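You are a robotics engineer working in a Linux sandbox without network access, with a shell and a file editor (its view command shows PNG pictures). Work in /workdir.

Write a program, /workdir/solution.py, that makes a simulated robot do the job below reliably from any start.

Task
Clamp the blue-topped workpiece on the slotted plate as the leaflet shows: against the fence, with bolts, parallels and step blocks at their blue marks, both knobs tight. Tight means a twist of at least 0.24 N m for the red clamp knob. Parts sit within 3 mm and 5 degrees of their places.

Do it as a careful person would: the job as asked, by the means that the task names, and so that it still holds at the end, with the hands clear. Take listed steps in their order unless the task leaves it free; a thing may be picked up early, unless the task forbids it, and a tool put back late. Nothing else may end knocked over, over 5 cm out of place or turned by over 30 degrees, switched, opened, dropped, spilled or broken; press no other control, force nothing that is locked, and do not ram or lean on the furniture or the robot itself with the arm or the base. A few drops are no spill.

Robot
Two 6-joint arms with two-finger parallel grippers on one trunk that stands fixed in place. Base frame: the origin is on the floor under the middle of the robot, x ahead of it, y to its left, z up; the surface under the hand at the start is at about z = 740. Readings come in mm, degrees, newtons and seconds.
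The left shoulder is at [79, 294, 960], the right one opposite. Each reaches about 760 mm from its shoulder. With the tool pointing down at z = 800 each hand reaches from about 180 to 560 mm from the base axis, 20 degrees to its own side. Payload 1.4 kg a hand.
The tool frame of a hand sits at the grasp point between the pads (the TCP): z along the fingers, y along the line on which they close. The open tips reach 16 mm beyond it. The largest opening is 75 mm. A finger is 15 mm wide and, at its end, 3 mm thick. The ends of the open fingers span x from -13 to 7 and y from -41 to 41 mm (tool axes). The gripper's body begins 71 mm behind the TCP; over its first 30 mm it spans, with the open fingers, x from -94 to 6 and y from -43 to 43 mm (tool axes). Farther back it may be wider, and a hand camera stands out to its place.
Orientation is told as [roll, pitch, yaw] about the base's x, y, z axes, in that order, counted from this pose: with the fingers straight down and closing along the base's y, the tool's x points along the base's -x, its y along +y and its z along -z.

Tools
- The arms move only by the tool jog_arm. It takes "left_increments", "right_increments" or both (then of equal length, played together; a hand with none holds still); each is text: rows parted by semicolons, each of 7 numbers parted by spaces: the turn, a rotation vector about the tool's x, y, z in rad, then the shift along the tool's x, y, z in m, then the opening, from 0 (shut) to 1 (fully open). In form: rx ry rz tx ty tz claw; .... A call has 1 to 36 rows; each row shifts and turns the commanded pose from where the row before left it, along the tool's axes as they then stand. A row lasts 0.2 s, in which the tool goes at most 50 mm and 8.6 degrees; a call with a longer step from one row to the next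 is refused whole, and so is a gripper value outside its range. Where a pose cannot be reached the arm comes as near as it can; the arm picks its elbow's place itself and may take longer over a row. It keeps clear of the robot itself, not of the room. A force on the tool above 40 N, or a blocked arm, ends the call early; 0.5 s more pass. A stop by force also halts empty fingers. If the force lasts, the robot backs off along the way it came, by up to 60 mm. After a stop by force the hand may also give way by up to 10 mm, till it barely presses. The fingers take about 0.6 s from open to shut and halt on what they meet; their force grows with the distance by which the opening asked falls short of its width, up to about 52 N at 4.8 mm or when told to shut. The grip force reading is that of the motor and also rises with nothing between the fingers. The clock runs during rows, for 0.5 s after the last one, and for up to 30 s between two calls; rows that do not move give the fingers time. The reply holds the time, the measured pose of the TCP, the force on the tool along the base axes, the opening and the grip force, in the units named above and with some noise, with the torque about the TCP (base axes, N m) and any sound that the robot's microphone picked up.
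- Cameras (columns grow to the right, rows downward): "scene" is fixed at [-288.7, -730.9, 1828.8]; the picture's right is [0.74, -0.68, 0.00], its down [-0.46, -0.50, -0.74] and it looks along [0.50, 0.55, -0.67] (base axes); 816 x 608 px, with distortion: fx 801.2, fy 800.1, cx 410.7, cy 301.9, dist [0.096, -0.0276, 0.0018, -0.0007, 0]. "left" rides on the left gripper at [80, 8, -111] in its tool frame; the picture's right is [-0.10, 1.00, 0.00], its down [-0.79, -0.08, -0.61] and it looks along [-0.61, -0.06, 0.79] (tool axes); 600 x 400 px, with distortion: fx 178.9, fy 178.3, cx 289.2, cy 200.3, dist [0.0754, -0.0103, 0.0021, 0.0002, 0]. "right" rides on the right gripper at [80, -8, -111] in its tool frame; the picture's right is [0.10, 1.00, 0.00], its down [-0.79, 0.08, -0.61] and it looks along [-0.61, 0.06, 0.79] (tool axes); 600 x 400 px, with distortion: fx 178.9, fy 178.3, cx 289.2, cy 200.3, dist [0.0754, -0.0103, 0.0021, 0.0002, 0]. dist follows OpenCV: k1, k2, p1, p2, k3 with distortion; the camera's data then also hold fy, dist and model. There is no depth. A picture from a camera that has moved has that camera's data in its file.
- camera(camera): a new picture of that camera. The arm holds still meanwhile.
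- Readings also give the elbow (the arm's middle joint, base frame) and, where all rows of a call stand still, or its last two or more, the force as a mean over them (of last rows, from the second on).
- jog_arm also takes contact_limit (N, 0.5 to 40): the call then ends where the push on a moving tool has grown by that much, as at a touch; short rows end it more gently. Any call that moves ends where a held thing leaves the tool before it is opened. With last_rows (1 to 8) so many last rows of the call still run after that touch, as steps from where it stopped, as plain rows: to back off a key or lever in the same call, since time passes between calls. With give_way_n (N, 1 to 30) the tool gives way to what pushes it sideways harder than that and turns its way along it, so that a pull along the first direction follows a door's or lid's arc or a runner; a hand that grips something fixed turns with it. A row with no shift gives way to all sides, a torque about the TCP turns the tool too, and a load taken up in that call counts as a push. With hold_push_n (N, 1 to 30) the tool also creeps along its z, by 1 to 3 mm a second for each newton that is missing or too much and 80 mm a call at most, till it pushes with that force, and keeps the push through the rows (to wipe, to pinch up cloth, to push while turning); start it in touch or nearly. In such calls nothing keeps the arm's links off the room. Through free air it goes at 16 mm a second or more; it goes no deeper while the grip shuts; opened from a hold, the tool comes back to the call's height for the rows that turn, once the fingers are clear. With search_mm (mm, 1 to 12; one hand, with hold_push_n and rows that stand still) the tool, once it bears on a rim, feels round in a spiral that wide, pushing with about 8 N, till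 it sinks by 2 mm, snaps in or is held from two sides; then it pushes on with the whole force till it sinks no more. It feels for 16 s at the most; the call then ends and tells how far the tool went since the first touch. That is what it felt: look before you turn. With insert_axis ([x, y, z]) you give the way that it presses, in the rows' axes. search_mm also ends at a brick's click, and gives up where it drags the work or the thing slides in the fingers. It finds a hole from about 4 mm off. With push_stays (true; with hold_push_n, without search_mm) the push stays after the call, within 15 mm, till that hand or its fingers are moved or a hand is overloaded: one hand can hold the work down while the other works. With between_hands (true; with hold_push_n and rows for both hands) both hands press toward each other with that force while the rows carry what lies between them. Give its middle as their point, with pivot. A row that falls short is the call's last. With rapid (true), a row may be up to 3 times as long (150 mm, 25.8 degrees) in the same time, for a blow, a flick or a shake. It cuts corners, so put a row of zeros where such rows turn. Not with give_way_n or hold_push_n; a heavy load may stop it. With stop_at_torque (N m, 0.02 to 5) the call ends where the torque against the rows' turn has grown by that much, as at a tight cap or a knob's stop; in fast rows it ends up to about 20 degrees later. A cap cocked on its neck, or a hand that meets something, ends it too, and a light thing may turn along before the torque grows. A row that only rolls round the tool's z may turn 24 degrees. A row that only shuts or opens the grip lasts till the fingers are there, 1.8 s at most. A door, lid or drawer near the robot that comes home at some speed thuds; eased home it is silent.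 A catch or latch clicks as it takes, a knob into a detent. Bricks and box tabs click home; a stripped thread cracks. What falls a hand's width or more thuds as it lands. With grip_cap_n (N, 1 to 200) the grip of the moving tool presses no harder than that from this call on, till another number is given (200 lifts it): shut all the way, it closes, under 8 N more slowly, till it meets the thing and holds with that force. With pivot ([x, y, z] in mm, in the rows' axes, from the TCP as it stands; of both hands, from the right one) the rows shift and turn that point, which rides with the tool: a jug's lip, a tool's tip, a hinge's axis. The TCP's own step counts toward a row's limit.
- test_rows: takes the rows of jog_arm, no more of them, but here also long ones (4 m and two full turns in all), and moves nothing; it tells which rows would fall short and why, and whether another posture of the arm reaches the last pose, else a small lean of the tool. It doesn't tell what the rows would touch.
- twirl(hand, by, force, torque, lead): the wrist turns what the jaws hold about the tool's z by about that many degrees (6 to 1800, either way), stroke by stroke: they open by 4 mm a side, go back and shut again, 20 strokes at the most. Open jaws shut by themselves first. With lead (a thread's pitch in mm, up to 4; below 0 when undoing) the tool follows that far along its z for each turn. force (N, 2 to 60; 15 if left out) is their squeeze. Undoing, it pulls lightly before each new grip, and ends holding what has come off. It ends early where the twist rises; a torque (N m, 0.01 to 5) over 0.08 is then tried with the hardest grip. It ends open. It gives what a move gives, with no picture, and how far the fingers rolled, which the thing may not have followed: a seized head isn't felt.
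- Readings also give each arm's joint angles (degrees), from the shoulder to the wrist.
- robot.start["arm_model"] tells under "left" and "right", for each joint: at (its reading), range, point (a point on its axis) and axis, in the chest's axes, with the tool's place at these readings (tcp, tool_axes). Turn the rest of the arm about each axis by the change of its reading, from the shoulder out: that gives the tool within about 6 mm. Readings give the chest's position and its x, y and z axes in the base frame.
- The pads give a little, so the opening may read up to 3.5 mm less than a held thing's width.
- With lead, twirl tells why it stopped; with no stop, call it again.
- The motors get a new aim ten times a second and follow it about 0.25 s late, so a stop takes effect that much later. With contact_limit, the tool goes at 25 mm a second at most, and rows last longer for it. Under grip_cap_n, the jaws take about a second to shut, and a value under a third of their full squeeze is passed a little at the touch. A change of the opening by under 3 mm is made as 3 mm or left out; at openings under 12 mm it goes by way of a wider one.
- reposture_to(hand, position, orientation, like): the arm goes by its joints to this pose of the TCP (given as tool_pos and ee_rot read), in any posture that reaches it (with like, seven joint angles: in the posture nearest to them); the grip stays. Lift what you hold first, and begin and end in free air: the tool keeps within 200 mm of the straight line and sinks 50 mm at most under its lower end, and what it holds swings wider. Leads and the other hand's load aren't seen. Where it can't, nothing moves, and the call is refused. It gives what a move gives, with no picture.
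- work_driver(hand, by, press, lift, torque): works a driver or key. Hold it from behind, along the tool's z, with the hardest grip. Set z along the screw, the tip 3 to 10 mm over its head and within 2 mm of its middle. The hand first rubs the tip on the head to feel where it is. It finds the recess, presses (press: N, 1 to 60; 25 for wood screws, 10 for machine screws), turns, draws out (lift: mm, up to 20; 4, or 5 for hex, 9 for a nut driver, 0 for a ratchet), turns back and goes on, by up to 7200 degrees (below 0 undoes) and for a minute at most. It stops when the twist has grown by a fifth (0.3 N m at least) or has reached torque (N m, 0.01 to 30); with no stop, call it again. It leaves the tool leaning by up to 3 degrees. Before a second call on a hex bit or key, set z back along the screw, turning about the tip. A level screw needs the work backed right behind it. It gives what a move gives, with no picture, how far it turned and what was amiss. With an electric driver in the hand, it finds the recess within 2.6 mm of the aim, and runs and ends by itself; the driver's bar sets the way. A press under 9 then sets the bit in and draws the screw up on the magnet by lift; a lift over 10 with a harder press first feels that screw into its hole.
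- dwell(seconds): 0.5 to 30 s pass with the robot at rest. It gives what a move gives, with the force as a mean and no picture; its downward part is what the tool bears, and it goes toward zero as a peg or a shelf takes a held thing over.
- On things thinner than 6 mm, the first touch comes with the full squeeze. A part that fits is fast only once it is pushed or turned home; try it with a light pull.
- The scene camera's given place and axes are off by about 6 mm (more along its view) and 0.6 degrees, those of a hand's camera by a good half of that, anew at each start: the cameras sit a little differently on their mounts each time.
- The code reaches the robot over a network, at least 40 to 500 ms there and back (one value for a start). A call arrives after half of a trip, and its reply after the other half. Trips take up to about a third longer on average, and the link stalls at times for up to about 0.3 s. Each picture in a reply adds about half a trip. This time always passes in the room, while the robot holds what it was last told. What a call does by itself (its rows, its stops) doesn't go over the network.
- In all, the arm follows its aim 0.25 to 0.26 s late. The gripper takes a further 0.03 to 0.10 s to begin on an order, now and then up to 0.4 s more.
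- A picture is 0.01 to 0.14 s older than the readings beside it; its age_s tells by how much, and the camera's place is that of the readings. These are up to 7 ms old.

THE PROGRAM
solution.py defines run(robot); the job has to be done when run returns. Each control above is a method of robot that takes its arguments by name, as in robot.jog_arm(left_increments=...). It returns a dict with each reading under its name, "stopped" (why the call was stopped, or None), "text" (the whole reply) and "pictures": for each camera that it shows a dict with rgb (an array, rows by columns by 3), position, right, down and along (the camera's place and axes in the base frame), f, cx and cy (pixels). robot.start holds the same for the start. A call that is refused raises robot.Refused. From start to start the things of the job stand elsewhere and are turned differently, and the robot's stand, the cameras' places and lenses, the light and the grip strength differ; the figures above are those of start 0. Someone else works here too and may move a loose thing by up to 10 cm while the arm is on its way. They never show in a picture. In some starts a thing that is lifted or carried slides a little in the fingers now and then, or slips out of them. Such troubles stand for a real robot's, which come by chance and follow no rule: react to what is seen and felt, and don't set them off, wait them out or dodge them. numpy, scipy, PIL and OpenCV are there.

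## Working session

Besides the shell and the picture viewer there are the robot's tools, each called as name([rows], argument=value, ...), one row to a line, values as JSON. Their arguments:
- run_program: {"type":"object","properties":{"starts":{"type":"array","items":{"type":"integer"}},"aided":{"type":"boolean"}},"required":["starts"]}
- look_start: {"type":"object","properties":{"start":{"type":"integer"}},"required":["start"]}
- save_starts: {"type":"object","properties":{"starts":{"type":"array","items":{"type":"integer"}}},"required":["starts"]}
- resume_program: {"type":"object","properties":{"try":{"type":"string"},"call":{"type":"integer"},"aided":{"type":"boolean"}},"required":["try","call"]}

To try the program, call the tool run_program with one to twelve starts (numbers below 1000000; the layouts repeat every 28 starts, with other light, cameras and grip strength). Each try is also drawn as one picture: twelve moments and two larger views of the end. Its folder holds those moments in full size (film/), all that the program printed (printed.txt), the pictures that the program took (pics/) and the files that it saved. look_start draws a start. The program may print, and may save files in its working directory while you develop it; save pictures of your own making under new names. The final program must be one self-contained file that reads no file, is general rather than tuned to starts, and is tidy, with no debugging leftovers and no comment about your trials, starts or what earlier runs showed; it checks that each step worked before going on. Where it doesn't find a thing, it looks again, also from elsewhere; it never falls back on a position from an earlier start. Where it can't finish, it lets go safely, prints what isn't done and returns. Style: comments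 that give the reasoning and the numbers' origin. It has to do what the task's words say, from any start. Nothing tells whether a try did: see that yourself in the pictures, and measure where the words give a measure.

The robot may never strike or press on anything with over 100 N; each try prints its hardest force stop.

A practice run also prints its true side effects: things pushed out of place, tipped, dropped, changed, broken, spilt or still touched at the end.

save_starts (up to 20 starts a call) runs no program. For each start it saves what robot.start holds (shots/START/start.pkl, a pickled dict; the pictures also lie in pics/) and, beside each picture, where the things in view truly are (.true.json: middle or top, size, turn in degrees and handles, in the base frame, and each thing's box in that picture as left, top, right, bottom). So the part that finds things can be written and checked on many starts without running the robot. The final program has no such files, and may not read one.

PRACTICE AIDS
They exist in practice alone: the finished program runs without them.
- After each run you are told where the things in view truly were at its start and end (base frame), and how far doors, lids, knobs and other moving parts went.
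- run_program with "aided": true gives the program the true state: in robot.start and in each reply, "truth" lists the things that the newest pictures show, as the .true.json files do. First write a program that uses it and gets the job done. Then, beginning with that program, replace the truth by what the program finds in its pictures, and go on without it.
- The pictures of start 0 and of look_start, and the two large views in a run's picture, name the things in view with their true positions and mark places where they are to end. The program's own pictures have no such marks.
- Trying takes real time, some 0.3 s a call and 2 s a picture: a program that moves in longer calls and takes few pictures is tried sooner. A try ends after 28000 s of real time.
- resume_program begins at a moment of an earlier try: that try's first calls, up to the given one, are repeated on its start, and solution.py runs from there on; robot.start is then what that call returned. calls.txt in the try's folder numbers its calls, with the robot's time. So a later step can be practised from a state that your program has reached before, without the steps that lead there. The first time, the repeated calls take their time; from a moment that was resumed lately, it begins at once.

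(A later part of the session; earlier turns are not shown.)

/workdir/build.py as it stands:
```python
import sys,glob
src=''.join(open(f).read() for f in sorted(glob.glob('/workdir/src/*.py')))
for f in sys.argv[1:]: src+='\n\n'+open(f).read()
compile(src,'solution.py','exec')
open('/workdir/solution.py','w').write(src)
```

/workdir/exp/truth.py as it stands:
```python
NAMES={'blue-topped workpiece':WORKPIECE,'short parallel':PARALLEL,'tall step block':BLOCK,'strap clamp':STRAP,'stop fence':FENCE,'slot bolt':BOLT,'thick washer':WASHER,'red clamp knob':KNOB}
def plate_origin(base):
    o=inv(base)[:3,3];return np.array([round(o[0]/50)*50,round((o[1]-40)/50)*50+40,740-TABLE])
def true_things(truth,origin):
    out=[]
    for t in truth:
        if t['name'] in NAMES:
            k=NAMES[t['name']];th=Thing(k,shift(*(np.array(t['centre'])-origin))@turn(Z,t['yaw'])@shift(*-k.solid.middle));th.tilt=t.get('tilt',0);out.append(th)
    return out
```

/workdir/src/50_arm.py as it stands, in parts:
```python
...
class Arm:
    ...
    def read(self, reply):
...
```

```bash
cd /workdir && cat src/85_handler.py src/87_winder.py
```

```text
# ---------------------------------------------------------------- handling parts

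def in_slot(kind, pose):
    """Whether a bolt's head is under the lips of the middle slot."""
    x, y, z = pose[:3, 3]
    return kind is BOLT and abs(x) < 8 and abs(y) < LAND_END + 10 and z < SLOT_FLOOR + 6


class Handler:
    """Takes parts up and sets them down, and checks each move in the hand's camera."""

    PAD_MIDDLE = np.array([0, 0, 8.0])
    HELD = 0.2  # the share of its outline that a held part shows at least
    # Where a part catches on a rim, it is tried at these offsets (mm) along and across the
    # camera's line of sight; along it, the picture tells least.
    OFFSETS = [(0, 0), (0, 0), (1, 0), (-1, 0), (0, 0.8), (0, -0.8), (2, 0), (-2, 0)]

    def __init__(self, rig, scout):
        self.rig, self.scout, self.bench = rig, scout, rig.bench

    def track(self, thing, arm, sideways=2.0, height=0.3):
        """Renew a thing's pose from where the hand is; Mishap if it has gone."""
        view, kind = self.rig.snap(arm), thing.kind
        sighting = Sighting([view], kind, thing.pose, flat_doubt(thing.pose, sideways, 2, height),
                            self.bench.solids([thing]))
        if sighting.fit.count < 15:
            return  # it is out of sight, so the fingers will have to tell
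        # A part scores 0.6 even in a poor picture, and bare table next to nothing.
        if sighting.contrast + sighting.fit.support < max(0.55 - 0.1 * len(thing.not_at), 0.3):
            thing.not_at.append(thing.pose)
            raise Mishap(f"a {kind.name} is not where it was expected")
        thing.pose = thing.last_known = sighting.pose

    def fit_load(self, arm, view, slide, sideways):
        """Fit the load in a picture. Its weight may have drawn it down by about `slide`."""
        down = np.r_[-arm.tool[Z, :3] * [1, 0, 1], 0, 0, 0]
        spread = np.c_[np.diag([sideways, 0.4, 0.5, 1, 1 + slide / 4, 1.5]), slide * down]
        pad = shift(*self.PAD_MIDDLE)
        basis = jacobian(lambda x: pad @ twist(spread @ x) @ inv(pad) @ arm.hold, np.zeros(7))
        return Fit([view], arm.load.kind.solid, arm.tool @ arm.hold, basis, self.bench.solids())

    def see_load(self, arm, fresh=False):
        """Check how the load sits in the fingers; returns whether it has slid.

        One picture tells little about depth, so a hold that still fits is left as it is.
        """
        view, kind = self.rig.snap(arm), arm.load.kind
        fit, loose = self.fit_load(arm, view, 0, 0.7), self.fit_load(arm, view, 3, 2 if fresh else 0.7)
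        if loose.support * loose.count > 1.12 * fit.support * fit.count + 4:
            fit = loose
        if fit.support < self.HELD:
            raise Mishap(f"a {kind.name} does not sit in the fingers as it should")
        gap = untwist(inv(arm.tool @ arm.hold) @ fit.pose)
        slid = gap @ fit.information @ gap > 25
        if fresh or slid:
            arm.hold = inv(arm.tool) @ fit.pose
        return slid

    def feel_load(self, arm, pose, doubt):
        """The load bears on what would carry it at `pose`. With its height known to within
        `doubt`, one picture tells its place, and so the hold, much better."""
        kind, view = arm.load.kind, self.rig.snap(arm)
        guess = arm.tool @ arm.hold
        ray = kind.middle(guess) - view.eye
        error = kind.solid.lowest(pose) - kind.solid.lowest(guess)
        guess = shift(*ray / ray[Z] * (error - np.clip(error, -doubt, doubt))) @ guess
        fit = Fit([view], kind.solid, guess, flat_doubt(guess, 1.5, 1, 0.15, 0.4), self.bench.solids())
        if fit.support > self.HELD:
            arm.hold = inv(arm.tool) @ fit.pose

    def headroom(self, arm, tool, relief):
        """How far the hand and its load must rise from `tool` to clear all that lies round."""
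        heights = np.arange(20, 90, 5)
        tools = raised(tool, heights)
        clear = self.rig.room(arm, relief, tools, 8) >= 12
        reach = np.isfinite(comfort(arm.joints(tools), 2))
        return heights[reach & clear].min(initial=heights[reach].max(initial=35))

    def opening_for(self, thing, tool, width):
        """The opening that leaves the fingers most room, inside and outside."""
        skin = apply(inv(tool) @ thing.pose, thing.kind.skin)
        width = 2 * abs(skin[on_finger(skin, 1), Y]).max(initial=width / 2)
        openings = np.minimum(width + np.array([6, 8, 10, 13, 16]), MAX_OPENING)
        outside = self.bench.relief([thing]).hand_room(np.repeat(tool[None], 5, 0), openings, 0.3)
        return openings[np.minimum(outside + 1, (openings - width) / 2).argmax()]

    def straddle(self, thing, move):
        """Bring the open fingers down on both sides of a thing; returns the tool's aim."""
        arm, kind = move.arm, thing.kind
        grasp = inv(thing.pose) @ move.start @ inv(move.hold)  # the tool's pose in the part's frame
        tool = thing.pose @ grasp
        arm.grip(self.opening_for(thing, tool, move.width))
        height = self.headroom(arm, tool, self.bench.relief(floor=CRUISE))
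        self.rig.travel(arm, arm.joints(raised(tool, height)))
        self.track(thing, arm)
        # The last look is taken with the fingertips just above the part.
        tip = apply(tool, np.array([[0, 0, FINGER_TIP]]))[0, Z]
        above = np.clip(apply(thing.pose, kind.solid.corners)[:, Z].max() + 6 - tip, 10, height)
        arm.line(raised(thing.pose @ grasp, above), 8)
        self.track(thing, arm)
        tool = thing.pose @ grasp
        sideways = np.clip((arm.opening - move.width) / 6, 0.7, 1.3)
        arm.settle(raised(tool, above), [sideways, sideways, 3, 1.5, 1.5, 1.5], self.PAD_MIDDLE)
        arm.line(raised(tool, 1), 5, free=False)
        slack = np.array([1.2, 1.2, 0.7, 1.5, 1.5, 1.5]) + stretch(arm.q) * np.array([0.6, 0.6, 1.5, 0, 0, 0])
        arm.settle(tool, slack, self.PAD_MIDDLE)
        if (short := -arm.miss(tool, self.PAD_MIDDLE)[Z]) > 2:
            arm.sink(self.PAD_MIDDLE, short - 2, 2)
        if arm.miss(tool, self.PAD_MIDDLE)[Z] < -2.5:
            raise arm.fail(f"the fingers did not get down round a {kind.name}")
        return tool

    def close(self, thing, move):
        move.arm.grip(0)
        if not -4.5 < move.arm.opening - move.width < 2.5:
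            raise move.arm.fail(f"the fingers missed a {thing.kind.name}")

    def grasp(self, thing, move):
        arm, tool = move.arm, self.straddle(thing, move)
        # Closing squares the part to the pads and centres it; along them it stays where it was.
        slip = untwist(inv(arm.tool) @ tool) * [1, 0, 1, 0, 1, 0]
        self.close(thing, move)
        arm.load, arm.hold, arm.width = thing, twist(slip) @ move.hold, move.width
        thing.pose = None

    def lift(self, arm):
        """Go up until the hand and its load are clear: straight, if the arm can."""
        height = self.headroom(arm, arm.tool, self.bench.relief(floor=CRUISE))
        if joint_room(arm.joints(raised(arm.tool, np.linspace(0, height, 6)))).min() > 0.5:
            arm.line(raised(arm.tool, height), 7, free=False)
        else:
            arm.sink(self.PAD_MIDDLE, -height, 0)

    def carry(self, arm, pose):
        """Bring the load to a clear height over a pose."""
        for _ in range(3):
            tool = pose @ inv(arm.hold)
            if np.isinf(comfort(arm.joints(tool), 2)):
                raise Mishap(f"the {arm.name} arm cannot bring a {arm.load.kind.name} there")
            self.rig.travel(arm, arm.joints(raised(tool, self.headroom(arm, tool, self.bench.relief()))))
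            if not self.see_load(arm):
                break
        if self.bench.relief().hand_room((pose @ inv(arm.hold))[None], arm.opening + 6, -0.5) < 0:
            raise Mishap(f"a {arm.load.kind.name} has slid too far in the fingers")

    def height(self, arm, pose):
        """How far the load is above a pose."""
        return (arm.tool @ arm.hold - pose)[Z, 3]

    def approach(self, arm, pose, least, most, slack=0.4, lean=1.0):
        """Line the load up above a pose, then let it sink to between `least` and `most` below it.

        A plain move ends up to 3 mm off, so it aims higher than the trims, which must not let
        the load touch either.
        """
        arm.line(arm.up_the_arc(pose @ inv(arm.hold), arm.hold[:3, 3], 6), 6)
        if (height := self.height(arm, pose)) < 2.5:
            arm.sink(arm.hold[:3, 3], height - 2.5, -2)
        for leeway in (1, 1.4, 1.8):
            self.see_load(arm)
            point, tool = arm.hold[:3, 3], pose @ inv(arm.hold)
            hover, sideways = arm.up_the_arc(tool, point, 4.3), leeway * slack
            if arm.settle(hover, [sideways, sideways, 2.2, lean, lean, leeway], point, on_arc=True):
                break
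        arm.sink(point, self.height(arm, pose) + least, most - least)

    def push(self, arm, pose):
        """Press the load straight towards a pose; returns by how much it stays short.

        The arm is so soft that 10 mm make only 2 N sideways and 5 N downward.
        """
        tool = pose @ inv(arm.hold)
        arm.line(tool, 3, free=False)
        return arm.miss(tool, arm.hold[:3, 3])[:3]

    def insert(self, arm, mouth, depth):
        """Lower the load by `depth` into its hole or onto its bolt, which it meets at `mouth`."""
        self.carry(arm, mouth)
        sight = unit(arm.tool @ arm.model.mount()[:, 2] * [1, 1, 0, 0])[:3]
        for offset in np.array(self.OFFSETS) @ [sight, np.cross([0, 0, 1], sight)]:
            pose = shift(*offset) @ mouth
            self.approach(arm, pose, 1.5, 3.5)
            # Sinking on aslant would jam it; now that it is guided, a straight push will do.
            self.push(arm, raised(pose, -8))
            if self.height(arm, pose) < -2:
                self.push(arm, raised(pose, -depth - 4))
                if self.height(arm, pose) < -0.6 * depth:
                    return
            self.feel_load(arm, mouth, 1)
        raise arm.fail(f"a {arm.load.kind.name} would not go in")

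    def lower(self, arm, pose):
        """Press the load lightly down to a pose, and check that it has got there."""
        for press in (3, 7):
            self.push(arm, raised(pose, -press))
            if self.height(arm, pose) < 3:
                return
        raise arm.fail(f"a {arm.load.kind.name} does not go all the way down")

    def touch_down(self, arm, pose, slack):
        """Stand the load, which is above it, on a flat support; returns how far off it lands."""
        self.approach(arm, pose, -1, 4, slack, 1.8)
        if self.height(arm, pose) > 4.5:  # all it might meet is 9 mm high or more
            raise arm.fail(f"a {arm.load.kind.name} met something before it was down")
        self.feel_load(arm, pose, 0)
        return norm((arm.tool @ arm.hold - pose)[:2, 3])

    def put(self, arm, pose):
        """Stand the load at a pose, lifting it again as long as it lands too far off."""
        for allowed in (0.9, 1.1, 1.3, 1.5):
            if self.touch_down(arm, pose, 0.5) < allowed:
                return

    def let_go(self, arm, pose):
        """Let go of the load, which then rests at about `pose`, and lift the hand off it."""
        arm.relax()
        thing = arm.load
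        thing.pose = arm.tool @ arm.hold
        arm.grip(self.opening_for(thing, arm.tool, arm.width))
        arm.load = None
        thing.pose = thing.last_known = shift(*(thing.pose - pose)[:2, 3]) @ pose
        self.lift(arm)

    def release(self, arm, pose):
        """Let go of the load and see where it has come to rest."""
        thing = arm.load
        self.let_go(arm, pose)
        self.track(thing, arm, 1.5, 0.15)

    def fetch(self, thing, target):
        """Take a thing in a grasp that suits the stop that `target()` makes; returns the move."""
        for _ in range(6):
            self.scout.locate(thing)
            stop = target()
            move = plan(self.rig, thing, stop)
            self.grasp(thing, move)
            self.lift(move.arm)
            self.see_load(move.arm, fresh=True)
            if move.target is stop:
                return move
            self.carry(move.arm, move.end)
            self.touch_down(move.arm, move.end, 1.5)
            self.release(move.arm, move.end)
        raise Mishap(f"a {thing.kind.name} could not be brought into a fit grasp")

    def set_aside(self, arm):
        """Put the load down on a free spot of the table, however it sits in the fingers."""
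        thing, relief = arm.load, self.bench.relief()
        self.lift(arm)
        spots = table_spots(self.rig, thing.kind, arm.tool[:3, 3])
        poses = np.array([shift(*spot) @ turn(Z, heading) @ rest @ same for spot in spots
                          for heading in range(0, 360, 30) for rest in thing.kind.rests
                          for same in thing.kind.symmetry])
        tools = poses @ inv(arm.hold)
        cost = comfort(arm.joints(tools)) + 6 * tools[:, Z, Z] - poses[:, Z, Z]
        best = np.argsort(cost)[:min(60, np.isfinite(cost).sum())]
        if not len(best):
            raise Mishap(f"there is nowhere to put a {thing.kind.name} down")
        # If it has slid up between the fingers, it must be let go just above the table.
        gaps = np.arange(0, 40, 2)
        room = np.array([relief.hand_room(raised(tools[best], gap), arm.opening + 6) for gap in gaps])
        lowest = np.where(room.max(0) > 1, gaps[(room > 1).argmax(0)], 99)
        choice = (cost[best] + lowest).argmin()
        tool = raised(tools[best[choice]], lowest[choice])
        self.rig.travel(arm, arm.joints(raised(tool, self.headroom(arm, tool, relief))))
        self.rig.snap(arm)
        arm.line(raised(tool, -1), 5, free=False)
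        self.let_go(arm, poses[best[choice]])

    def recover(self):
        """After a mishap: empty the hands safely and take them clear."""
        for arm in self.rig.arms:
            if arm.load:
                arm.grip(0)
                pose = arm.tool @ arm.hold
                if arm.opening < 2.5:
                    arm.load.pose = arm.load.last_known = pose  # the search begins where it fell
                    arm.load = None
                elif in_slot(arm.load.kind, pose):
                    self.let_go(arm, pose)
                else:
                    self.set_aside(arm)
            elif arm.claw == 0:
                arm.grip(arm.opening + 10)
            if abs(arm.q - PARKED).max() > 10:
                self.lift(arm)

    def withdraw(self):
        """End with empty hands, well clear of the work."""
        for _ in range(3):
            with contextlib.suppress(Mishap):
                self.recover()
                for arm in self.rig.arms:
                    self.rig.travel(arm, PARKED)
                return


# ---------------------------------------------------------------- winding a knob tight

class Winder:
    """Turns a knob stroke by stroke about the place where it has to end.

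    The tool's z lies beside the wrist's axis and is read some degrees wrong, so the strokes are
    made with the whole, calibrated arm. A grip that closes along the slot also draws the loose
    bolt back to its mark.
    """

    # In N m over the free-running reading. The first is half as much again as is asked for; a
    # weak grip slips on the lobes before that, and then a lasting twist of the second will do.
    TIGHT, FIRM = 0.37, 0.28
    OPENING = 48.0  # the lobes span 32 mm
    PITCH = 1.25
    MOST_TURNS = 12  # five take up the play; many more mean that something is wrong

    def __init__(self, handler, knob, goal):
        self.handler, self.knob, self.axis = handler, knob, goal[:3, 3]
        seated = raised(goal, 1.5) @ turn(Z, heading_of(knob.pose))
        relief, options = handler.bench.relief([knob]), []
        for stroke in (180, 135, 90, 45):  # the lobes repeat every 45 degrees
            moves = [about(self.axis, turn(Z, -angle)) for angle in range(45, stroke + 1, 45)]
            for closing, toll in ((Y, 0), (None, 1.5)):
                stop = Stop(handler.rig, KNOB, seated @ KNOB.symmetry, relief, moves, 15, toll, closing)
                move = Move(stop, stop)
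                options.append((move.cost + 300 / stroke, stroke, move))
        _, self.stroke, self.move = min(options, key=lambda option: option[0])
        self.arm, self.home = self.move.feasible().arm, self.move.start @ inv(self.move.hold)
        self.idle = {}  # for each angle of the stroke the least torque: the arm's own friction
        # Friction leads the hand astray by up to 4 mm, and the loose bolt with it, but much the
        # same way in each stroke. So each stroke corrects the next.
        self.marks = np.arange(0, self.stroke + 1, 22.5)
        self.corrections = np.zeros((3, len(self.marks)))
        self.step, self.firm_steps = 22.5, 0

    def tool(self, angle):
        return about(self.axis, turn(Z, -angle)) @ self.home

    def swing(self, start, end, free=False, corrected=False):
        angles = np.linspace(start, end, int(np.ceil(abs(end - start) / 7.5)) + 1)[1:]
        tools = self.tool(angles)
        tools[:, :3, 3] += corrected * np.array([np.interp(angles, self.marks, row)
                                                 for row in self.corrections]).T
        self.arm.follow(self.arm.joints(tools), 40, free)

    def twist_felt(self, angle):
        torque = self.arm.reply[self.arm.name + "_wrist_torque"][Z]
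        mark = np.ceil(angle / 45)
        self.idle[mark] = min(self.idle.get(mark, 0.15), max(torque, 0.06))
        return torque - self.idle[mark]

    def wind(self):
        """One stroke; returns whether the knob is tight."""
        angle = 0
        while angle < self.stroke:
            step = min(self.step, self.stroke - angle)
            self.swing(angle, angle + step, corrected=True)
            angle += step
            felt = self.twist_felt(angle)
            self.firm_steps += felt > self.FIRM
            if felt > self.TIGHT or self.firm_steps > 9:
                return True
            if felt > 0.2:  # it grows by about 0.15 N m in 45 degrees
                self.step = 15
            miss = self.arm.miss(self.tool(angle), Handler.PAD_MIDDLE)[:3]
            self.corrections[:, self.marks == angle] += 0.5 * miss[:, None]
            self.corrections = self.corrections.clip(-4, 4)
        return False

    def let_go(self, turned):
        knob, arm = self.knob, self.arm
        height = max(knob.pose[Z, 3] - self.PITCH * turned / 360, self.axis[Z])
        knob.pose = shift(*self.axis[:2], height) @ turn(Z, heading_of(arm.tool @ self.move.hold))
        arm.relax()
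        arm.grip(self.OPENING)

    def tighten(self, back):
        """Wind the knob tight, after undoing it by `back` degrees."""
        handler, arm, knob = self.handler, self.arm, self.knob
        handler.straddle(knob, self.move)
        for _ in range(back // self.stroke):
            self.swing(0, self.stroke, free=True)
            handler.close(knob, self.move)
            self.swing(self.stroke, 0)
            self.let_go(-self.stroke)
        for _ in range(self.MOST_TURNS * 360 // self.stroke):
            arm.settle(self.home, [0.9, 0.7, 2, 1.5, 1.5, 3], handler.PAD_MIDDLE)
            handler.close(knob, self.move)
            tight = self.wind()
            self.let_go(self.stroke)
            if tight:
                break
            self.swing(self.stroke, 0, free=True)
            arm.synchronise()
            handler.rig.snap(arm)
        else:
            raise Mishap("a knob does not get tight")
        handler.lift(arm)
        handler.scout.review([knob], height=1.5)
```

```bash
cd /workdir && cat src/50_arm.py; python build.py exp/truth.py exp/log.py; python -c "import ast;ast.parse(open('solution.py').read())"; wc -l solution.py
```

```text
# ---------------------------------------------------------------- where a hand truly is

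def gravity_load(q):
    """Rough torques (N m) that the arm's weight puts on shoulder, elbow and wrist."""
    upper, lower, hand = np.moveaxis(np.radians(np.cumsum(q[..., 1:4], -1)), -1, 0)
    wrist = 1.8 * np.sin(hand)
    elbow = wrist + 5.4 * np.sin(lower - 0.24)
    return np.stack([elbow + 9.3 * np.sin(upper), elbow, wrist], -1)


def friction(q):
    """By how many degrees each joint trails its command; most of all the loaded shoulder."""
    return np.array([0.2, 0.35 + 0.045 * abs(gravity_load(q)[0]), 0.4, 0.28, 0.43, 0.37])


class Calibration:
    """Kalman filter for the difference between an arm's readings and its true pose.

    Every picture that shows the plate or the fingers refines it. What the model leaves
    unexplained goes into a local term, which fades as the joints move on.
    """

    BASE, OFFSET, CAMERA = slice(0, 6), slice(6, 12), slice(12, 18)
    SAG, LASH, LOCAL = slice(18, 21), slice(21, 27), slice(27, 33)
    LOCAL_SPREAD = np.array([0.07, 0.07, 0.07, 0.12, 0.12, 0.12])
    FLOOR = np.diag([0.1, 0.1, 0.1, 0.03, 0.03, 0.03]) ** 2  # no picture is trusted beyond this
    ROUGH_PLATE = shift(430, 0, 740 - TABLE)

    def __init__(self, side):
        self.side = side
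        self.state = np.zeros(33)
        self.state[self.SAG] = 0.05, 0.02, 0.25
        self.state[self.LASH] = -0.12, 0, 0, 0, -0.05, 0
        self.covariance = np.diag(np.r_[
            200, 200, 10, 0.3, 0.3, 3,
            0.3, 1.5, 1.5, 3, 3, 3,
            2, 2, 4.5, 0.3, 0.3, 0.3,
            0.03, 0.05, 0.15,
            0.08, 0.02, 0.02, 0.03, 0.05, 0.05,
            self.LOCAL_SPREAD] ** 2)

    def base(self, state=None):
        return twist((self.state if state is None else state)[self.BASE]) @ inv(self.ROUGH_PLATE)

    def mount(self, state=None):
        state = self.state if state is None else state
        return CAMERA_MOUNT[self.side] @ twist(state[self.CAMERA])

    def error(self, q, play, state):
        sag = np.zeros(np.shape(q))
        sag[..., 1:4] = state[self.SAG] * gravity_load(q)
        return state[self.OFFSET] + state[self.LOCAL] + state[self.LASH] * play + sag

    def tool(self, q, play=0, state=None):
        state = self.state if state is None else state
        return self.base(state) @ forward(q + self.error(q, play, state), self.side)

    def joints(self, tool, play=0):
        """The readings at which the tool truly is at the given pose or poses."""
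        true = backward(inv(self.base()) @ tool, self.side)
        return true - self.error(true - self.error(true, play, self.state), play, self.state)

    def fade(self, travel):
        keep = np.ones(len(self.state))
        keep[self.LOCAL] = np.exp(-travel / 80)
        self.state *= keep
        self.covariance *= np.outer(keep, keep)
        fresh = (1 - keep[self.LOCAL] ** 2) * self.LOCAL_SPREAD ** 2
        self.covariance[self.LOCAL, self.LOCAL] += np.diag(fresh)

    def doubt(self, predict):
        """One-sigma twists of a predicted pose, as the columns of a matrix."""
        slope = jacobian(predict, self.state)
        return np.linalg.cholesky(slope @ self.covariance @ slope.T + self.FLOOR)

    def absorb(self, predict, pose, information):
        """Take in a measured pose; `predict` gives that pose for any state."""
        noise = inv(information + 1e-4 * np.eye(6)) + self.FLOOR
        state = self.state
        for _ in range(3):
            slope = jacobian(predict, state)
            gain = self.covariance @ slope.T @ inv(slope @ self.covariance @ slope.T + noise)
            miss = untwist(inv(predict(state)) @ pose) + slope @ (state - self.state)
            state = self.state + gain @ miss
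        self.state = state
        self.covariance = self.covariance - gain @ slope @ self.covariance
        self.covariance = (self.covariance + self.covariance.T) / 2


# ---------------------------------------------------------------- driving an arm

class Mishap(Exception):
    """A step did not go as planned; the message tells how."""


class Arm:
    """Drives one arm in joint space, making up for the friction in its joints.

    A joint stays put until its command leads by its `friction`, and then moves in jerks of a
    few tenths of a degree. So moves add that lead, and `settle` trims what is left.
    """

    FROM_REST = np.array([0.9, 1.1, 0.9, 0.8, 0.75, 0.7])  # the share of it that a trim needs
    JERK = 0.1
    MOST_BIAS = np.array([1, 2, 2, 3, 3, 1.5])  # a step block held far out bends a joint so far
    # The elbow is no use for trimming: near full reach it turns far for little effect.
    SUBSETS = grid([0, 1], [0, 1], [0], [0, 1], [0, 1], [0, 1])[1:].astype(bool)
    SHOULDER_LIFT = 1  # the joint that moves a hand most nearly up and down

    def __init__(self, robot, name):
        self.robot, self.name = robot, name
        self.side = 1 if name == "left" else -1
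        self.model = Calibration(self.side)
        self.q, self.play = None, np.zeros(6)
        self.read(robot.start)
        self.command = self.q.copy()
        self.lead = np.zeros(6)  # from -1 to 1: which way each joint's friction is taken up
        self.bias = np.zeros(6)  # what the command needs besides, mostly for weight
        self.claw = min(self.opening / MAX_OPENING, 1.0)
        self.load, self.hold = None, None  # the thing in the fingers and its pose there
        self.width = 0.0  # its width; the pads give, so the opening reads less
        self.brown = np.zeros(3)  # the table's colour in this hand's camera
        self.failures = []  # the joint angles at which something has gone wrong

    def read(self, reply):
        self.reply = reply
        self.opening = reply[self.name + "_grip_width"]
        # The joint angles are rounded to 0.1 degrees; the tool's pose tells them more finely.
        q = np.delete(reply[self.name + "_joint angles"], 2)
        pose = shift(*reply[self.name + "_tool_pos"])
        pose[:3, :3] = Rotation.from_euler("xyz", reply[self.name + "_ee_rot"], True).as_matrix()
        weight = np.array([10, 10, 10, 18, 18, 18])
        slope = jacobian(lambda x: forward(x, self.side), q) * weight[:, None]
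        miss = untwist(inv(forward(q, self.side)) @ pose @ FINGERS_DOWN) * weight
        q = q + np.linalg.solve(slope.T @ slope + 30 ** 2 * np.eye(6), slope.T @ miss)
        if self.q is not None:
            self.model.fade(abs(q - self.q).sum())
            self.play = (self.play + (q - self.q) / 0.15).clip(-1, 1)
        self.q = q

    def fail(self, message):
        """A mishap that the present posture may be to blame for."""
        self.failures.append(self.q)
        return Mishap(message)

    def distrust(self, q):
        """A cost for postures like those that have failed before."""
        return sum(2.5 * np.exp(-(abs(np.nan_to_num(q) - bad).max(-1) / 15) ** 2) for bad in self.failures)

    @property
    def tool(self):
        return self.model.tool(self.q, self.play)

    @property
    def shoulder(self):
        return apply(self.model.base(), SHOULDER[None] * [1, self.side, 1])[0]

    def joints(self, tool):
        return self.model.joints(tool, self.play)

    def steps(self, path):
        poses = forward(np.array(path), self.side)
        return untwist(inv(poses[:-1]) @ poses[1:])

    def send(self, commands):
        """Play rows of joint commands."""
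        path = [self.command]
        for command, step in zip(commands, self.steps([self.command, *commands])):
            # A row may go 50 mm and 8.6 degrees.
            parts = int(max(norm(step[:3]) / 46, norm(step[3:]) / 8)) + 1
            path += list(np.linspace(path[-1], command, parts + 1)[1:])
        for first in range(1, len(path), 36):
            chunk = path[first:first + 36]
            steps = self.steps([self.command, *chunk])
            rows = [[*np.radians(step[3:]), *step[:3] / 1000, self.claw] for step in steps]
            text = "; ".join(" ".join(f"{number:.8f}" for number in row) for row in rows)
            try:
                self.read(self.robot.jog_arm(**{self.name + "_increments": text}))
            except self.robot.Refused as refusal:
                raise Mishap(f"a move of the {self.name} arm was refused") from refusal
            self.command = np.array(chunk[-1])
            if self.reply["stopped"] or "out of reach" in self.reply["text"]:
                raise self.halt(f"the {self.name} arm was stopped ({self.reply['stopped'] or 'out of reach'})")

    def synchronise(self):
        """Tell the robot its commanded pose outright; as a sum of rows it creeps by millimetres."""
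        pose = forward(self.command, self.side)
        angles = Rotation.from_matrix((pose @ FINGERS_DOWN)[:3, :3]).as_euler("xyz", True)
        with contextlib.suppress(self.robot.Refused):
            self.read(self.robot.reposture_to(
                hand=self.name, position=pose[:3, 3].tolist(), orientation=angles.tolist(),
                like=np.insert(self.command, 2, 0).tolist()))

    def halt(self, message):
        """After a move that ended early, start afresh from where the arm is."""
        self.command, self.lead, self.bias = self.q.copy(), np.zeros(6), np.zeros(6)
        self.synchronise()
        return self.fail(message)

    def rows(self, waypoints, step):
        """Joint commands through the waypoints, at most `step` mm or step / 5 degrees a row."""
        path = [self.q]
        for goal in waypoints:
            start = path[-1]
            moves = self.steps(np.linspace(start, goal, 9))
            size = max(norm(moves[:, :3], axis=1).max(), 5 * norm(moves[:, 3:], axis=1).max())
            path += list(np.linspace(start, goal, int(8 * size / step) + 2)[1:])
        commands = []
        for before, after in zip(path, path[1:]):
            self.lead = (self.lead + (after - before) / 0.15).clip(-1, 1)
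            commands.append(after + self.bias + self.lead * friction(after))
        return commands

    def follow(self, waypoints, step=30, free=True):
        """Go through joint waypoints. Moves in free air also teach the bias."""
        commands = self.rows(waypoints, step)
        self.send(commands + commands[-1:])
        if free:
            if norm(self.steps([self.q, waypoints[-1]]) * [1, 1, 1, 5, 5, 5]) > 40:
                raise self.halt(f"the {self.name} arm fell short of its aim")
            self.bias = (self.bias + 0.7 * (waypoints[-1] - self.q)).clip(-self.MOST_BIAS, self.MOST_BIAS)

    def line(self, goal, step=12, free=True):
        """Go straight to a tool pose."""
        start = self.tool
        move = untwist(inv(start) @ goal)
        shares = np.linspace(0, 1, int(norm(move * [1, 1, 1, 3, 3, 3]) / 12) + 2)[1:]
        path = self.joints(np.array([start @ twist(move * share) for share in shares]))
        if joint_room(path).min() < 0:
            raise Mishap(f"a pose is out of the {self.name} arm's reach")
        self.follow(path, step, free)

    def miss(self, goal, point):
        """Shift of a point of the tool, and turn, that would bring the tool to `goal`."""
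        now = self.tool
        turned = untwist(goal @ inv(now))[3:]
        return np.r_[apply(goal, point[None])[0] - apply(now, point[None])[0], turned]

    def slope(self, point, q):
        """Shift of a point of the tool, and turn, for a degree of each joint; in the columns."""
        axes = np.kron(np.eye(2), self.model.tool(q)[:3, :3])
        return axes @ jacobian(lambda x: self.model.tool(x) @ shift(*point), q)

    def settle(self, goal, slack, point, on_arc=False):
        """Trim the joints until a point of the tool is within `slack` (a twist) of the goal.

        Each joint that is moved adds a jerk's worth of scatter, so the fewest and gentlest
        joints that can take up the error are used, and the slack grows from trim to trim. With
        `on_arc`, the sideways error is counted from the arc that `sink` will follow. Returns
        whether the tool was there already.
        """
        slope, across = self.slope(point, self.q), np.eye(6)
        if on_arc:
            across[:, Z] = -slope[:, self.SHOULDER_LIFT] / slope[Z, self.SHOULDER_LIFT]
        across /= np.array(slack)[:, None]
        slope = across @ slope
        for trims in range(10):
            miss = across @ self.miss(goal, point)
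            options = []
            for used in self.SUBSETS:
                change = np.zeros(6)
                few = slope[:, used]
                change[used] = np.linalg.solve(few.T @ few + np.eye(used.sum()), few.T @ miss)
                scatter = (few ** 2).sum() * self.JERK ** 2
                options.append((((miss - slope @ change) ** 2).sum() + scatter, change))
            left, change = min(options, key=lambda option: option[0])
            if abs(miss).max() < 1 + 0.07 * trims or left > 0.85 * miss @ miss:
                return trims == 0
            change = change.clip(-2, 2).round(3)
            lead = np.where(change == 0, self.lead, np.sign(change))
            aim = self.command + 0.85 * change + (lead - self.lead) * self.FROM_REST * friction(self.q)
            self.lead = lead
            self.send([aim, aim])
            if (abs(aim - self.q - self.bias) > friction(self.q) + 1.5).any():
                self.relax()  # something holds the hand back; trims would only wind the arm up
                break
        return False

    def relax(self):
        """Stop pressing, so that the hand does not spring when it comes free."""
        self.lead = np.zeros(6)
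        self.send([self.q + self.bias])

    def up_the_arc(self, tool, point, height):
        """The pose from which `sink` lowers a point of the tool by `height`, to the pose `tool`."""
        q = self.joints(tool)
        q[self.SHOULDER_LIFT] += height / self.slope(point, q)[Z, self.SHOULDER_LIFT]
        return self.model.tool(q, self.play)

    def sink(self, point, distance, spare):
        """Lower a point of the tool by `distance` at least, aiming `spare` further; or raise it.

        Only one joint turns. The way is a little aslant, but the other joints, eased of their
        lead, stay stuck, so no jerk leads off it. If it ends short, some more lead tells a touch
        from a stuck joint.
        """
        def height():
            return self.tool[Z] @ np.r_[point, 1]

        joint, way, level = self.SHOULDER_LIFT, np.sign(distance + spare), height() - distance
        per_mm = -1 / self.slope(point, self.q)[Z, joint]
        aim = self.command - self.lead * self.FROM_REST * friction(self.q)
        aim[joint] = (self.q + self.bias + way * friction(self.q))[joint] + per_mm * (distance + spare)
        self.lead = way * np.eye(6)[joint]
        self.send([*np.linspace(self.command, aim, int(abs(distance + spare) / 2) + 3)[1:], aim])
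        for _ in range(2):
            if way * (height() - level) > 0:
                self.send([self.command + 0.3 * self.lead] * 2)

    def grip(self, opening):
        """Set the fingers' opening and give them time to get there."""
        self.claw = float(np.clip(opening / MAX_OPENING, 0, 1))
        self.send([self.command] * 2)

    def picture(self):
        self.read(self.robot.camera(camera=self.name))
        return self.reply["pictures"][self.name]
2729 solution.py
```

```bash
cd /workdir && cat src/45_finder.py src/75_scout.py
```

```text
# ---------------------------------------------------------------- finding things

def level_grid(x, y, cell, height):
    x, y = np.meshgrid(np.arange(*x, cell), np.arange(*y, cell), indexing="ij")
    return np.stack([x, y, np.full(x.shape, height)], -1).astype(float)


def mosaic(views, points, paint, others=()):
    """Mean paint at a sheet of points, the nearer views weighing more, and the total weight."""
    total, weight = np.zeros((2,) + points.shape[:2], np.float32)
    for view in views:
        distance = norm(points - view.eye, axis=-1)
        near = distance[::2, ::2] < 480  # every other cell will do for what is hidden
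        near[near] = view.sees(points[::2, ::2][near], others)
        near = cv2.resize(np.uint8(near), distance.shape[::-1], interpolation=cv2.INTER_NEAREST)
        share = near * (200 / distance) ** 2
        total += share * view.painted(points, paint)
        weight += share
    return total / np.maximum(weight, 1e-6), weight


def pattern_poses(image, points, pattern, headings):
    """For each heading the pose where a flat pattern(x, y) best fits the image; best first."""
    cell = points[1, 0, 0] - points[0, 0, 0]
    sheet = level_grid((-240, 241), (-240, 241), cell, 0)
    found = []
    for heading in headings:
        x, y, _ = np.moveaxis(apply(turn(Z, -heading), sheet), -1, 0)
        match = cv2.filter2D(image, -1, pattern(x, y).astype(np.float32),
                             borderType=cv2.BORDER_CONSTANT)
        best = np.unravel_index(match.argmax(), match.shape)
        found.append((match[best], shift(*points[best]) @ turn(Z, heading)))
    return [pose for _, pose in sorted(found, key=lambda item: -item[0])]


def plate_guesses(view):
    """Likely poses of the plate, from its pattern of red slots and pockets in a bright frame."""
    def pattern(x, y):
        x, y = abs(x), abs(y)
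        sunk = (y > LAND_END) | (x < SLOT_HALF) | (abs(x - SLOT_PITCH) < SLOT_HALF)
        return (2.5 * (sunk & (x < RIM_X) & (y < RIM_Y))
                - ((x < RIM_X + RIM_WIDTH) & (y < RIM_Y + RIM_WIDTH)))

    points = level_grid((-260, 300), (-400, 400), 2.5, 0)
    red, weight = mosaic([view], points, lambda red, blue, light: red)
    red = np.where(weight > 0, red - np.median(red[weight > 0]), 0).clip(-0.3, 0.3)
    return pattern_poses(red, points, pattern, range(-24, 25, 4))[:4]


def table_brown(views):
    """The table's colour in a camera, from the strip that runs round the plate."""
    points = level_grid((-160, 190), (-200, 300), 8, TABLE).reshape(-1, 3)
    colours = [view.colours(view.project(points[view.sees(points, [(PLATE, np.eye(4))])])[None])[0]
               for view in views]
    return np.median(log_colour(np.vstack(colours)), 0)


def flat_doubt(pose, sideways, heading, height=0.5, lean=0.2):
    """A basis for Fit, for something that lies on a level surface."""
    return np.kron(np.eye(2), pose[:3, :3].T) * [sideways, sideways, height, lean, lean, heading]


def best_fit(views, shape, guesses, basis):
    fits = [Fit(views, shape, guess, basis) for guess in guesses]
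    return max(fits, key=lambda fit: fit.support * min(fit.count, 300))


def pale_outline(views, height, margin, headings):
    """The pose of something paler than the table; margin(x, y) is the distance outside its edge."""
    def pattern(x, y):
        distance = margin(x, y)
        return -np.sign(distance) * (abs(distance) < 9)

    points = level_grid((TABLE_FRONT, 300), (TABLE_RIGHT, TABLE_LEFT), 3, height)
    light, weight = mosaic(views, points, lambda red, blue, light: light, [(PLATE, np.eye(4))])
    seen = (weight > 0).astype(np.float32)
    around = cv2.GaussianBlur(light, (0, 0), 4) / (cv2.GaussianBlur(seen, (0, 0), 4) + 1e-6)
    # Clipping lets a long faint edge count for more than a short glaring one.
    return pattern_poses(seen * (light - around).clip(-0.08, 0.08), points, pattern, headings)[0]


def find_board(views):
    best = pale_outline(views, TABLE + 8, lambda x, y: np.maximum(abs(x) - 150, abs(y) - 62),
                        range(-90, 90, 3)) @ shift(z=-8)
    return best_fit(views, BOARD, best @ turns(2), flat_doubt(best, 3, 1.5))


def find_leaflet(views):
    """The leaflet's pose, from the foot of its 436 mm wide sheet."""
    return pale_outline(views, TABLE, lambda x, y: np.where(x < 15, np.maximum(-x, abs(y) - 218), 99),
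                        range(-12, 13))


def stencil(pieces, size):
    """The cells that convex pieces (corners counted in cells from the middle) cover, and a band
    round them."""
    inside = np.zeros((size, size), np.uint8)
    for piece in pieces:
        corners = ((piece + size // 2) * 16).astype(np.int32)
        cv2.fillConvexPoly(inside, cv2.convexHull(corners), 1, shift=4)
    band = cv2.dilate(inside, np.ones((7, 7), np.uint8)) - inside
    return inside.astype(np.float32), band.astype(np.float32)


def template(inside, band):
    return inside / (inside.sum() + 1) - band / (band.sum() + 1)


class Window:
    """How much of a paint one view shows on a small screen that stands at `centre` and faces it."""

    SIZE = 72

    def __init__(self, view, centre, half, paint, others):
        self.eye, self.centre, self.cell = view.eye, centre, 2 * half / self.SIZE
        self.ahead = unit(centre - view.eye)
        right = unit(np.cross(view.pose[:3, 1], self.ahead))
        self.axes = np.array([right, np.cross(self.ahead, right)])
        steps = (np.indices((self.SIZE,) * 2)[::-1].transpose(1, 2, 0) - self.SIZE // 2) * self.cell
        points = centre + steps @ self.axes
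        # Only what is well in front of the screen can hide the part.
        nearer = points[::2, ::2].reshape(-1, 3)
        nearer = nearer + 0.4 * half * unit(view.eye - nearer)
        coarse = view.sees(nearer, others).reshape(self.SIZE // 2, -1)
        self.open = np.kron(coarse, np.ones((2, 2))).astype(np.float32)
        self.paint = view.painted(points, paint)

    def silhouette(self, pieces, pose):
        rays = [apply(pose, piece) - self.eye for piece in pieces]
        scale = norm(self.centre - self.eye) / self.cell
        return stencil([scale * r @ self.axes.T / (r @ self.ahead)[:, None] for r in rays], self.SIZE)

    def contrast(self, pieces, pose):
        """Paint inside the silhouette less paint around it, and the share that is in sight."""
        inside, band = self.silhouette(pieces, pose)
        seen = [(area * self.open).sum() + 1 for area in (inside, band)]
        means = [(area * self.open * self.paint).sum() / n for area, n in zip((inside, band), seen)]
        return means[0] - means[1], (seen[0] - 1) / (inside.sum() + 1)

    def slide(self, pieces, pose):
        """The best contrast within 10 cells of the pose, and the pose moved there on its level."""
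        image = np.pad(self.open * (self.paint - 0.3), 10)
        match = cv2.matchTemplate(image, template(*self.silhouette(pieces, pose)), cv2.TM_CCORR)
        _, score, _, best = cv2.minMaxLoc(match)
        ray = self.centre - self.eye + (np.array(best) - 10) * self.cell @ self.axes
        moved = self.eye + ray * (self.centre - self.eye)[2] / min(ray[2], -1) - self.centre
        return score, shift(*moved) @ pose


class Sighting:
    """A guess at a part's pose, refined and scored in the views that show it best."""

    def __init__(self, views, kind, guess, basis, others, odds=0.0):
        views = closest_views(views, kind.middle(guess), others)
        # The guess may be turned about the part's middle rather than about its foot.
        swing = np.cross(kind.solid.middle, np.radians(basis[3:]), axisb=0, axisc=0)
        self.fit = Fit(views, kind.solid, guess, basis + np.vstack([swing, 0 * swing]), others)
        self.kind, self.pose, self.middle = kind, self.fit.pose, kind.middle(self.fit.pose)
        self.contrast = paint_contrast(views, kind.patch(self.pose), kind.paint, self.pose, others)
        if kind.shiny:
            self.contrast += 0.5 * paint_contrast(views, kind.shiny, bright_steel, self.pose, others)
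        # Most parts stand upright, so other attitudes must be clearly better to win; most of all
        # one that leans with nothing known to lean on.
        if kind.levelled(self.pose)[1] > 6:
            gap = min(solid.distance(apply(inv(pose) @ self.pose, kind.skin)).min() for solid, pose in others)
            odds -= 0.1 if gap < 6 else 0.22
        elif (self.pose @ kind.symmetry)[:, Z, Z].max() < 0.9:
            odds -= 0.08
        self.score = self.contrast + self.fit.support + odds


def closest_views(views, point, others, count=3):
    around = point + 8 * np.vstack([np.eye(3), -np.eye(2, 3)])
    ranked = sorted((norm(view.eye - point) / view.sees(around, others).mean().clip(1e-3), i)
                    for i, view in enumerate(views))
    return [views[i] for cost, i in ranked[:count] if cost < min(600, 2.2 * ranked[0][0])]


def paint_contrast(views, patch, paint, pose, others):
    corners = apply(pose, np.vstack(patch))
    half = 1.2 * norm(corners - corners.mean(0), axis=1).max() + 6
    results = [Window(view, corners.mean(0), half, paint, others).contrast(patch, pose)
               for view in views]
    return sum(c * share for c, share in results) / max(sum(share for _, share in results), 0.6)


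def paint_spots(views, paint, patch, attitudes, points, others, count):
    """Places on a sheet of points where the paint looks like the patch does from above."""
    image, weight = mosaic(views, points, paint, others)
    image = np.where(weight > 0, image, 0.3).astype(np.float32)
    cell = points[1, 0, 0] - points[0, 0, 0]
    outlines = [[apply(pose, piece)[:, 1::-1] / cell for piece in patch] for pose in attitudes]
    match = np.max([cv2.filter2D(image, -1, template(*stencil(o, 45))) for o in outlines], 0)
    # Tall parts smear when views are merged, so a plain blot of their size counts as well.
    width = np.ptp(np.vstack(outlines[0]), axis=0).min()
    match += cv2.GaussianBlur(image, (0, 0), width / 3) - cv2.GaussianBlur(image, (0, 0), 1.5 * width)
    peak = (match >= cv2.dilate(match, np.ones((15, 15), np.uint8))) & (match > 0.2)
    peak &= cv2.erode(np.uint8(weight > 0), np.ones((3, 3), np.uint8)) > 0
    return points[peak][np.argsort(-match[peak])[:count]]


def pose_guesses(views, kind, ground, others, spots):
    """Poses on the sheet of points `ground` whose silhouettes fit the kind's paint; best first."""
    guesses = []
    for rest in kind.rests:
        patch = kind.patch(rest)
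        offset = apply(rest, np.vstack(patch)).mean(0)
        alike = (rest @ kind.symmetry @ inv(rest))[:, 2, 2] > 0.99
        attitudes = turn(Z, np.arange(0, 360 / alike.sum(), 9)) @ shift(*-offset) @ rest
        sheet = ground + [0, 0, offset[2]]
        for spot in paint_spots(views, kind.paint, patch, attitudes, sheet, others, spots):
            for view in closest_views(views, spot, others, 1):
                window = Window(view, spot, 1.2 * kind.solid.radius + 8, kind.paint, others)
                slid = [window.slide(patch, pose) for pose in shift(*spot) @ attitudes]
                scores, poses = map(np.array, zip(*slid))
                scores *= (scores >= np.roll(scores, 1)) & (scores >= np.roll(scores, -1))
                for i in np.argsort(-scores)[:min(2, (scores > 0.25).sum())]:
                    near = closest_views(views, kind.middle(poses[i]), others)
                    guesses.append((paint_contrast(near, patch, kind.paint, poses[i], others), poses[i]))
    return [pose for _, pose in sorted(guesses, key=lambda guess: -guess[0])]


def find(views, kind, ground, others, spots, expected=(), seats=()):
    """Sightings of parts of a kind, each at a place of its own; the best first.

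    `expected` are poses from earlier sightings, `seats` those that a socket or peg prescribes.
    """
    guesses = [*expected, *pose_guesses(views, kind, ground, others, spots)[:6 + spots]]
    found = [Sighting(views, kind, pose, flat_doubt(pose, 2.5, 4, 2), others) for pose in guesses]
    for pose in [s.pose for s in sorted(found, key=lambda s: -s.score)[:4]]:
        # A part may also lean on something, or lie higher.
        free = Sighting(views, kind, pose, flat_doubt(pose, 3, 4, 4, 9), others)
        level, lean = kind.levelled(free.pose)
        found += [Sighting(views, kind, level, flat_doubt(level, 2, 2, 2), others)] + [free] * int(lean > 6)
        # A knob's silhouette hardly tells which way its lobes point.
        if kind is KNOB and abs(pose[Z, Z]) > 0.99:
            found += [Sighting(views, kind, turned, flat_doubt(turned, 2.5, 4, 2), others)
                      for turned in pose @ turn(Z, [-15, 15])]
    found += [Sighting(views, kind, pose, flat_doubt(pose, 1.5, 1, 1), others, 0.25) for pose in seats]
    apart = []
    for sighting in sorted(found, key=lambda sighting: -sighting.score):
        if all(norm(sighting.middle - other.middle) > 16 for other in apart):
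            apart.append(sighting)
    return apart


# ---------------------------------------------------------------- finding the parts

class Scout:
    """Finds the parts and keeps track of them."""

    # Table points that together show each arm's half of the bench; more for a second round.
    TOURS = [{1: [(-140, 40), (-130, 230), (0, 280), (185, 265), (140, 70)],
              -1: [(-140, -120), (-140, -310), (-20, -280), (110, -290), (100, -170)]},
             {1: [(-120, 140), (-60, 320), (60, 200), (100, 320), (230, 290), (120, 0)],
              -1: [(-120, -30), (-80, -220), (-100, -400), (30, -390), (30, -210), (190, -330),
                   (130, -90)]}]
    # True parts score 1.0 to 1.7 from close by and a little less from afar; chance gives up to 0.8.
    LIKELY, SURE, CLEAR = 0.65, 0.9, 1.1

    def __init__(self, rig):
        self.rig, self.bench = rig, rig.bench

    def tour(self, arm, number):
        return [view for x, y in self.TOURS[number % 2][arm.side]
                for view in self.rig.look(arm, (x, y, TABLE), 230, radius=90)]

    def survey(self):
        """Calibrate the arms and find the fixtures and the parts."""
        bench, views = self.bench, []
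        for arm in self.rig.arms:
            self.rig.calibrate(arm)
            views += self.tour(arm, 0)
        bench.fixtures[LEAFLET] = find_leaflet(views)
        del bench.zones[LEAFLET_ZONE]
        board = find_board(views)
        if board.support > 0.3:
            bench.fixtures[BOARD] = board.pose
        # What is found masks its place for the rest, so the clearest sightings go first. Before
        # all come the bolts, whose shiny ends look like other parts lying behind them.
        self.assign(views, bench.missing(BOLT), self.SURE)
        self.assign(views, bench.missing(), self.CLEAR)
        self.assign(views, bench.missing(), self.LIKELY)
        if bench.missing():
            views += self.tour(self.rig.arms[1], 1) + self.tour(self.rig.arms[0], 1)
            self.assign(views, bench.missing(), self.LIKELY)
        bench.chart(views)
        del bench.zones[TALL_ZONE]
        bench.begun = True

    def sightings(self, views, kind, centre, half, spots, but, expected=()):
        board = self.bench.fixtures.get(BOARD)
        seats = [board @ place for place in BOARD_PLACES.get(kind, []) if board is not None]
        seats = [pose for pose in seats if norm((kind.middle(pose) - centre)[:2]) < half]
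        found = find(views, kind, self.bench.ground(centre, half), self.bench.solids(but), spots,
                     expected, seats)
        missed = [pose for thing in but if thing.kind is kind for pose in thing.not_at]
        for s in found:
            s.score -= 0.2 * max(kind.matches(s.pose, missed) - 1, 0)
            # The plate's lands and rim look just like a parallel, and on them it hardly shows.
            if kind is PARALLEL and (abs(s.middle[:2]) < [75, 147]).all():
                s.score += 0.3 if kind.matches(s.pose, expected) else -9
        found.sort(key=lambda s: -s.score)
        return [s for s in found if not any(
            t.overlaps(s) for t in self.bench.things if t.pose is not None and t not in but)]

    def assign(self, views, things, least, centre=np.zeros(3), half=500):
        """Give the things the best sightings round a point."""
        missing, seen = list(things), []
        if any(thing.kind is FENCE for thing in things):
            missing += [Thing(CAP), Thing(CAP)]
        kinds = dict.fromkeys(thing.kind for thing in missing)
        found = [s for kind in kinds for s in self.sightings(views, kind, centre, half, 11, things)]
        for sighting in found:
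            # Far from the plate lie the other jobs' parts, some of which look much alike.
            sighting.score -= max(norm(sighting.middle) - 400, 0) / 300
        for sighting in sorted(found, key=lambda s: -s.score):
            takers = [thing for thing in missing if thing.kind is sighting.kind]
            if takers and sighting.score > least and not any(t.overlaps(sighting) for t in seen):
                takers[0].pose = sighting.pose
                missing.remove(takers[0])
                seen.append(takers[0])

    def views_of(self, point, distance, radius, count):
        """Views of a point from different sides, by the nearer arm if it can."""
        views = []
        for arm in sorted(self.rig.arms, key=lambda arm: norm(arm.shoulder - point)):
            while len(views) < count:
                more = self.rig.look(arm, point, distance, radius=radius, tilt=35, avoid=views)
                if not more:
                    break
                views += more
        return views

    def inspect(self, thing, sure):
        """Look closely at where a thing should be, and renew its pose; None if it is not there."""
        kind, centre = thing.kind, thing.middle
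        views = self.views_of(centre, 140, kind.solid.radius, 2)
        expected = [thing.pose, thing.goal] if thing.near_goal() else [thing.pose]
        found = self.sightings(views, kind, centre, 35, 2, [thing], expected)
        # Its own shadow can score as well as a black part, so where it is expected comes first.
        best = max((s for s in found if s.score > sure), default=None,
                   key=lambda s: s.score + 0.4 * kind.matches(s.pose, expected[:1]))
        thing.pose = best and best.pose
        if thing.pose is not None and not thing.near_goal():
            self.ground(thing, views)
        for rival in (STRAP, BLOCK, CAP):
            if thing.pose is not None and rival.paint is kind.paint and rival is not kind:
                if any(s.score > best.score and thing.overlaps(s)
                       for s in self.sightings(views, rival, thing.middle, 25, 1, [thing])):
                    thing.pose = None

    def ground(self, thing, views):
        """Pictures tell height only to 2 or 3 mm, so a part that near a support is set on it."""
        levels = np.array([TABLE, TABLE + 8, 0] + [TABLE + 17] * (thing.kind is WASHER))
        gaps = levels - thing.kind.solid.lowest(thing.pose)
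        if abs(gaps).min() < 3.5:
            pose = raised(thing.pose, gaps[abs(gaps).argmin()])
            thing.pose = Fit(views, thing.kind.solid, pose, flat_doubt(pose, 2, 1, 0.1),
                             self.bench.solids([thing])).pose

    def review(self, things, sideways=1.5, height=0.15):
        """Measure built-in parts, whose height is known, from two sides."""
        middle = np.mean([thing.middle for thing in things], 0)
        radius = max(norm(thing.middle - middle) + thing.kind.solid.radius for thing in things)
        views = self.views_of(middle, max(130, 2.5 * radius), radius, 2)
        for thing in things:
            basis = flat_doubt(thing.pose, sideways, 2, height)
            thing.pose = Fit(views, thing.kind.solid, thing.pose, basis, self.bench.solids([thing])).pose

    def locate(self, thing):
        """Make sure of a thing's pose; if it has gone, search round its place and then all over."""
        last = thing.last_known if thing.last_known is not None else thing.pose
        centre = None if last is None else thing.kind.middle(last)
        for attempt in range(6):
            if attempt == 1 and thing.last_known is not None:
                thing.pose = thing.last_known
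            elif attempt in (2, 3) and last is not None:
                views = self.views_of(centre * [1, 1, 0] + [0, 0, TABLE], 120 + 50 * attempt, 90, 3)
                self.assign(views, [thing], self.LIKELY, centre, 150)
            elif attempt > 1:
                views = [view for arm in self.rig.arms for view in self.tour(arm, attempt)]
                self.assign(views, [thing], self.LIKELY)
            if thing.pose is not None:
                self.inspect(thing, self.SURE - 0.035 * attempt)
            if thing.pose is not None:
                return
        raise Mishap(f"a {thing.kind.name} was not found")
```

```bash
cd /workdir && sed -i 's/odds -= 0.1 if gap < 6 else 0.22/odds -= 0.1 if gap < 6 else 0.19/' src/45_finder.py && python build.py exp/truth.py exp/log.py
```

```text
(no output)
```

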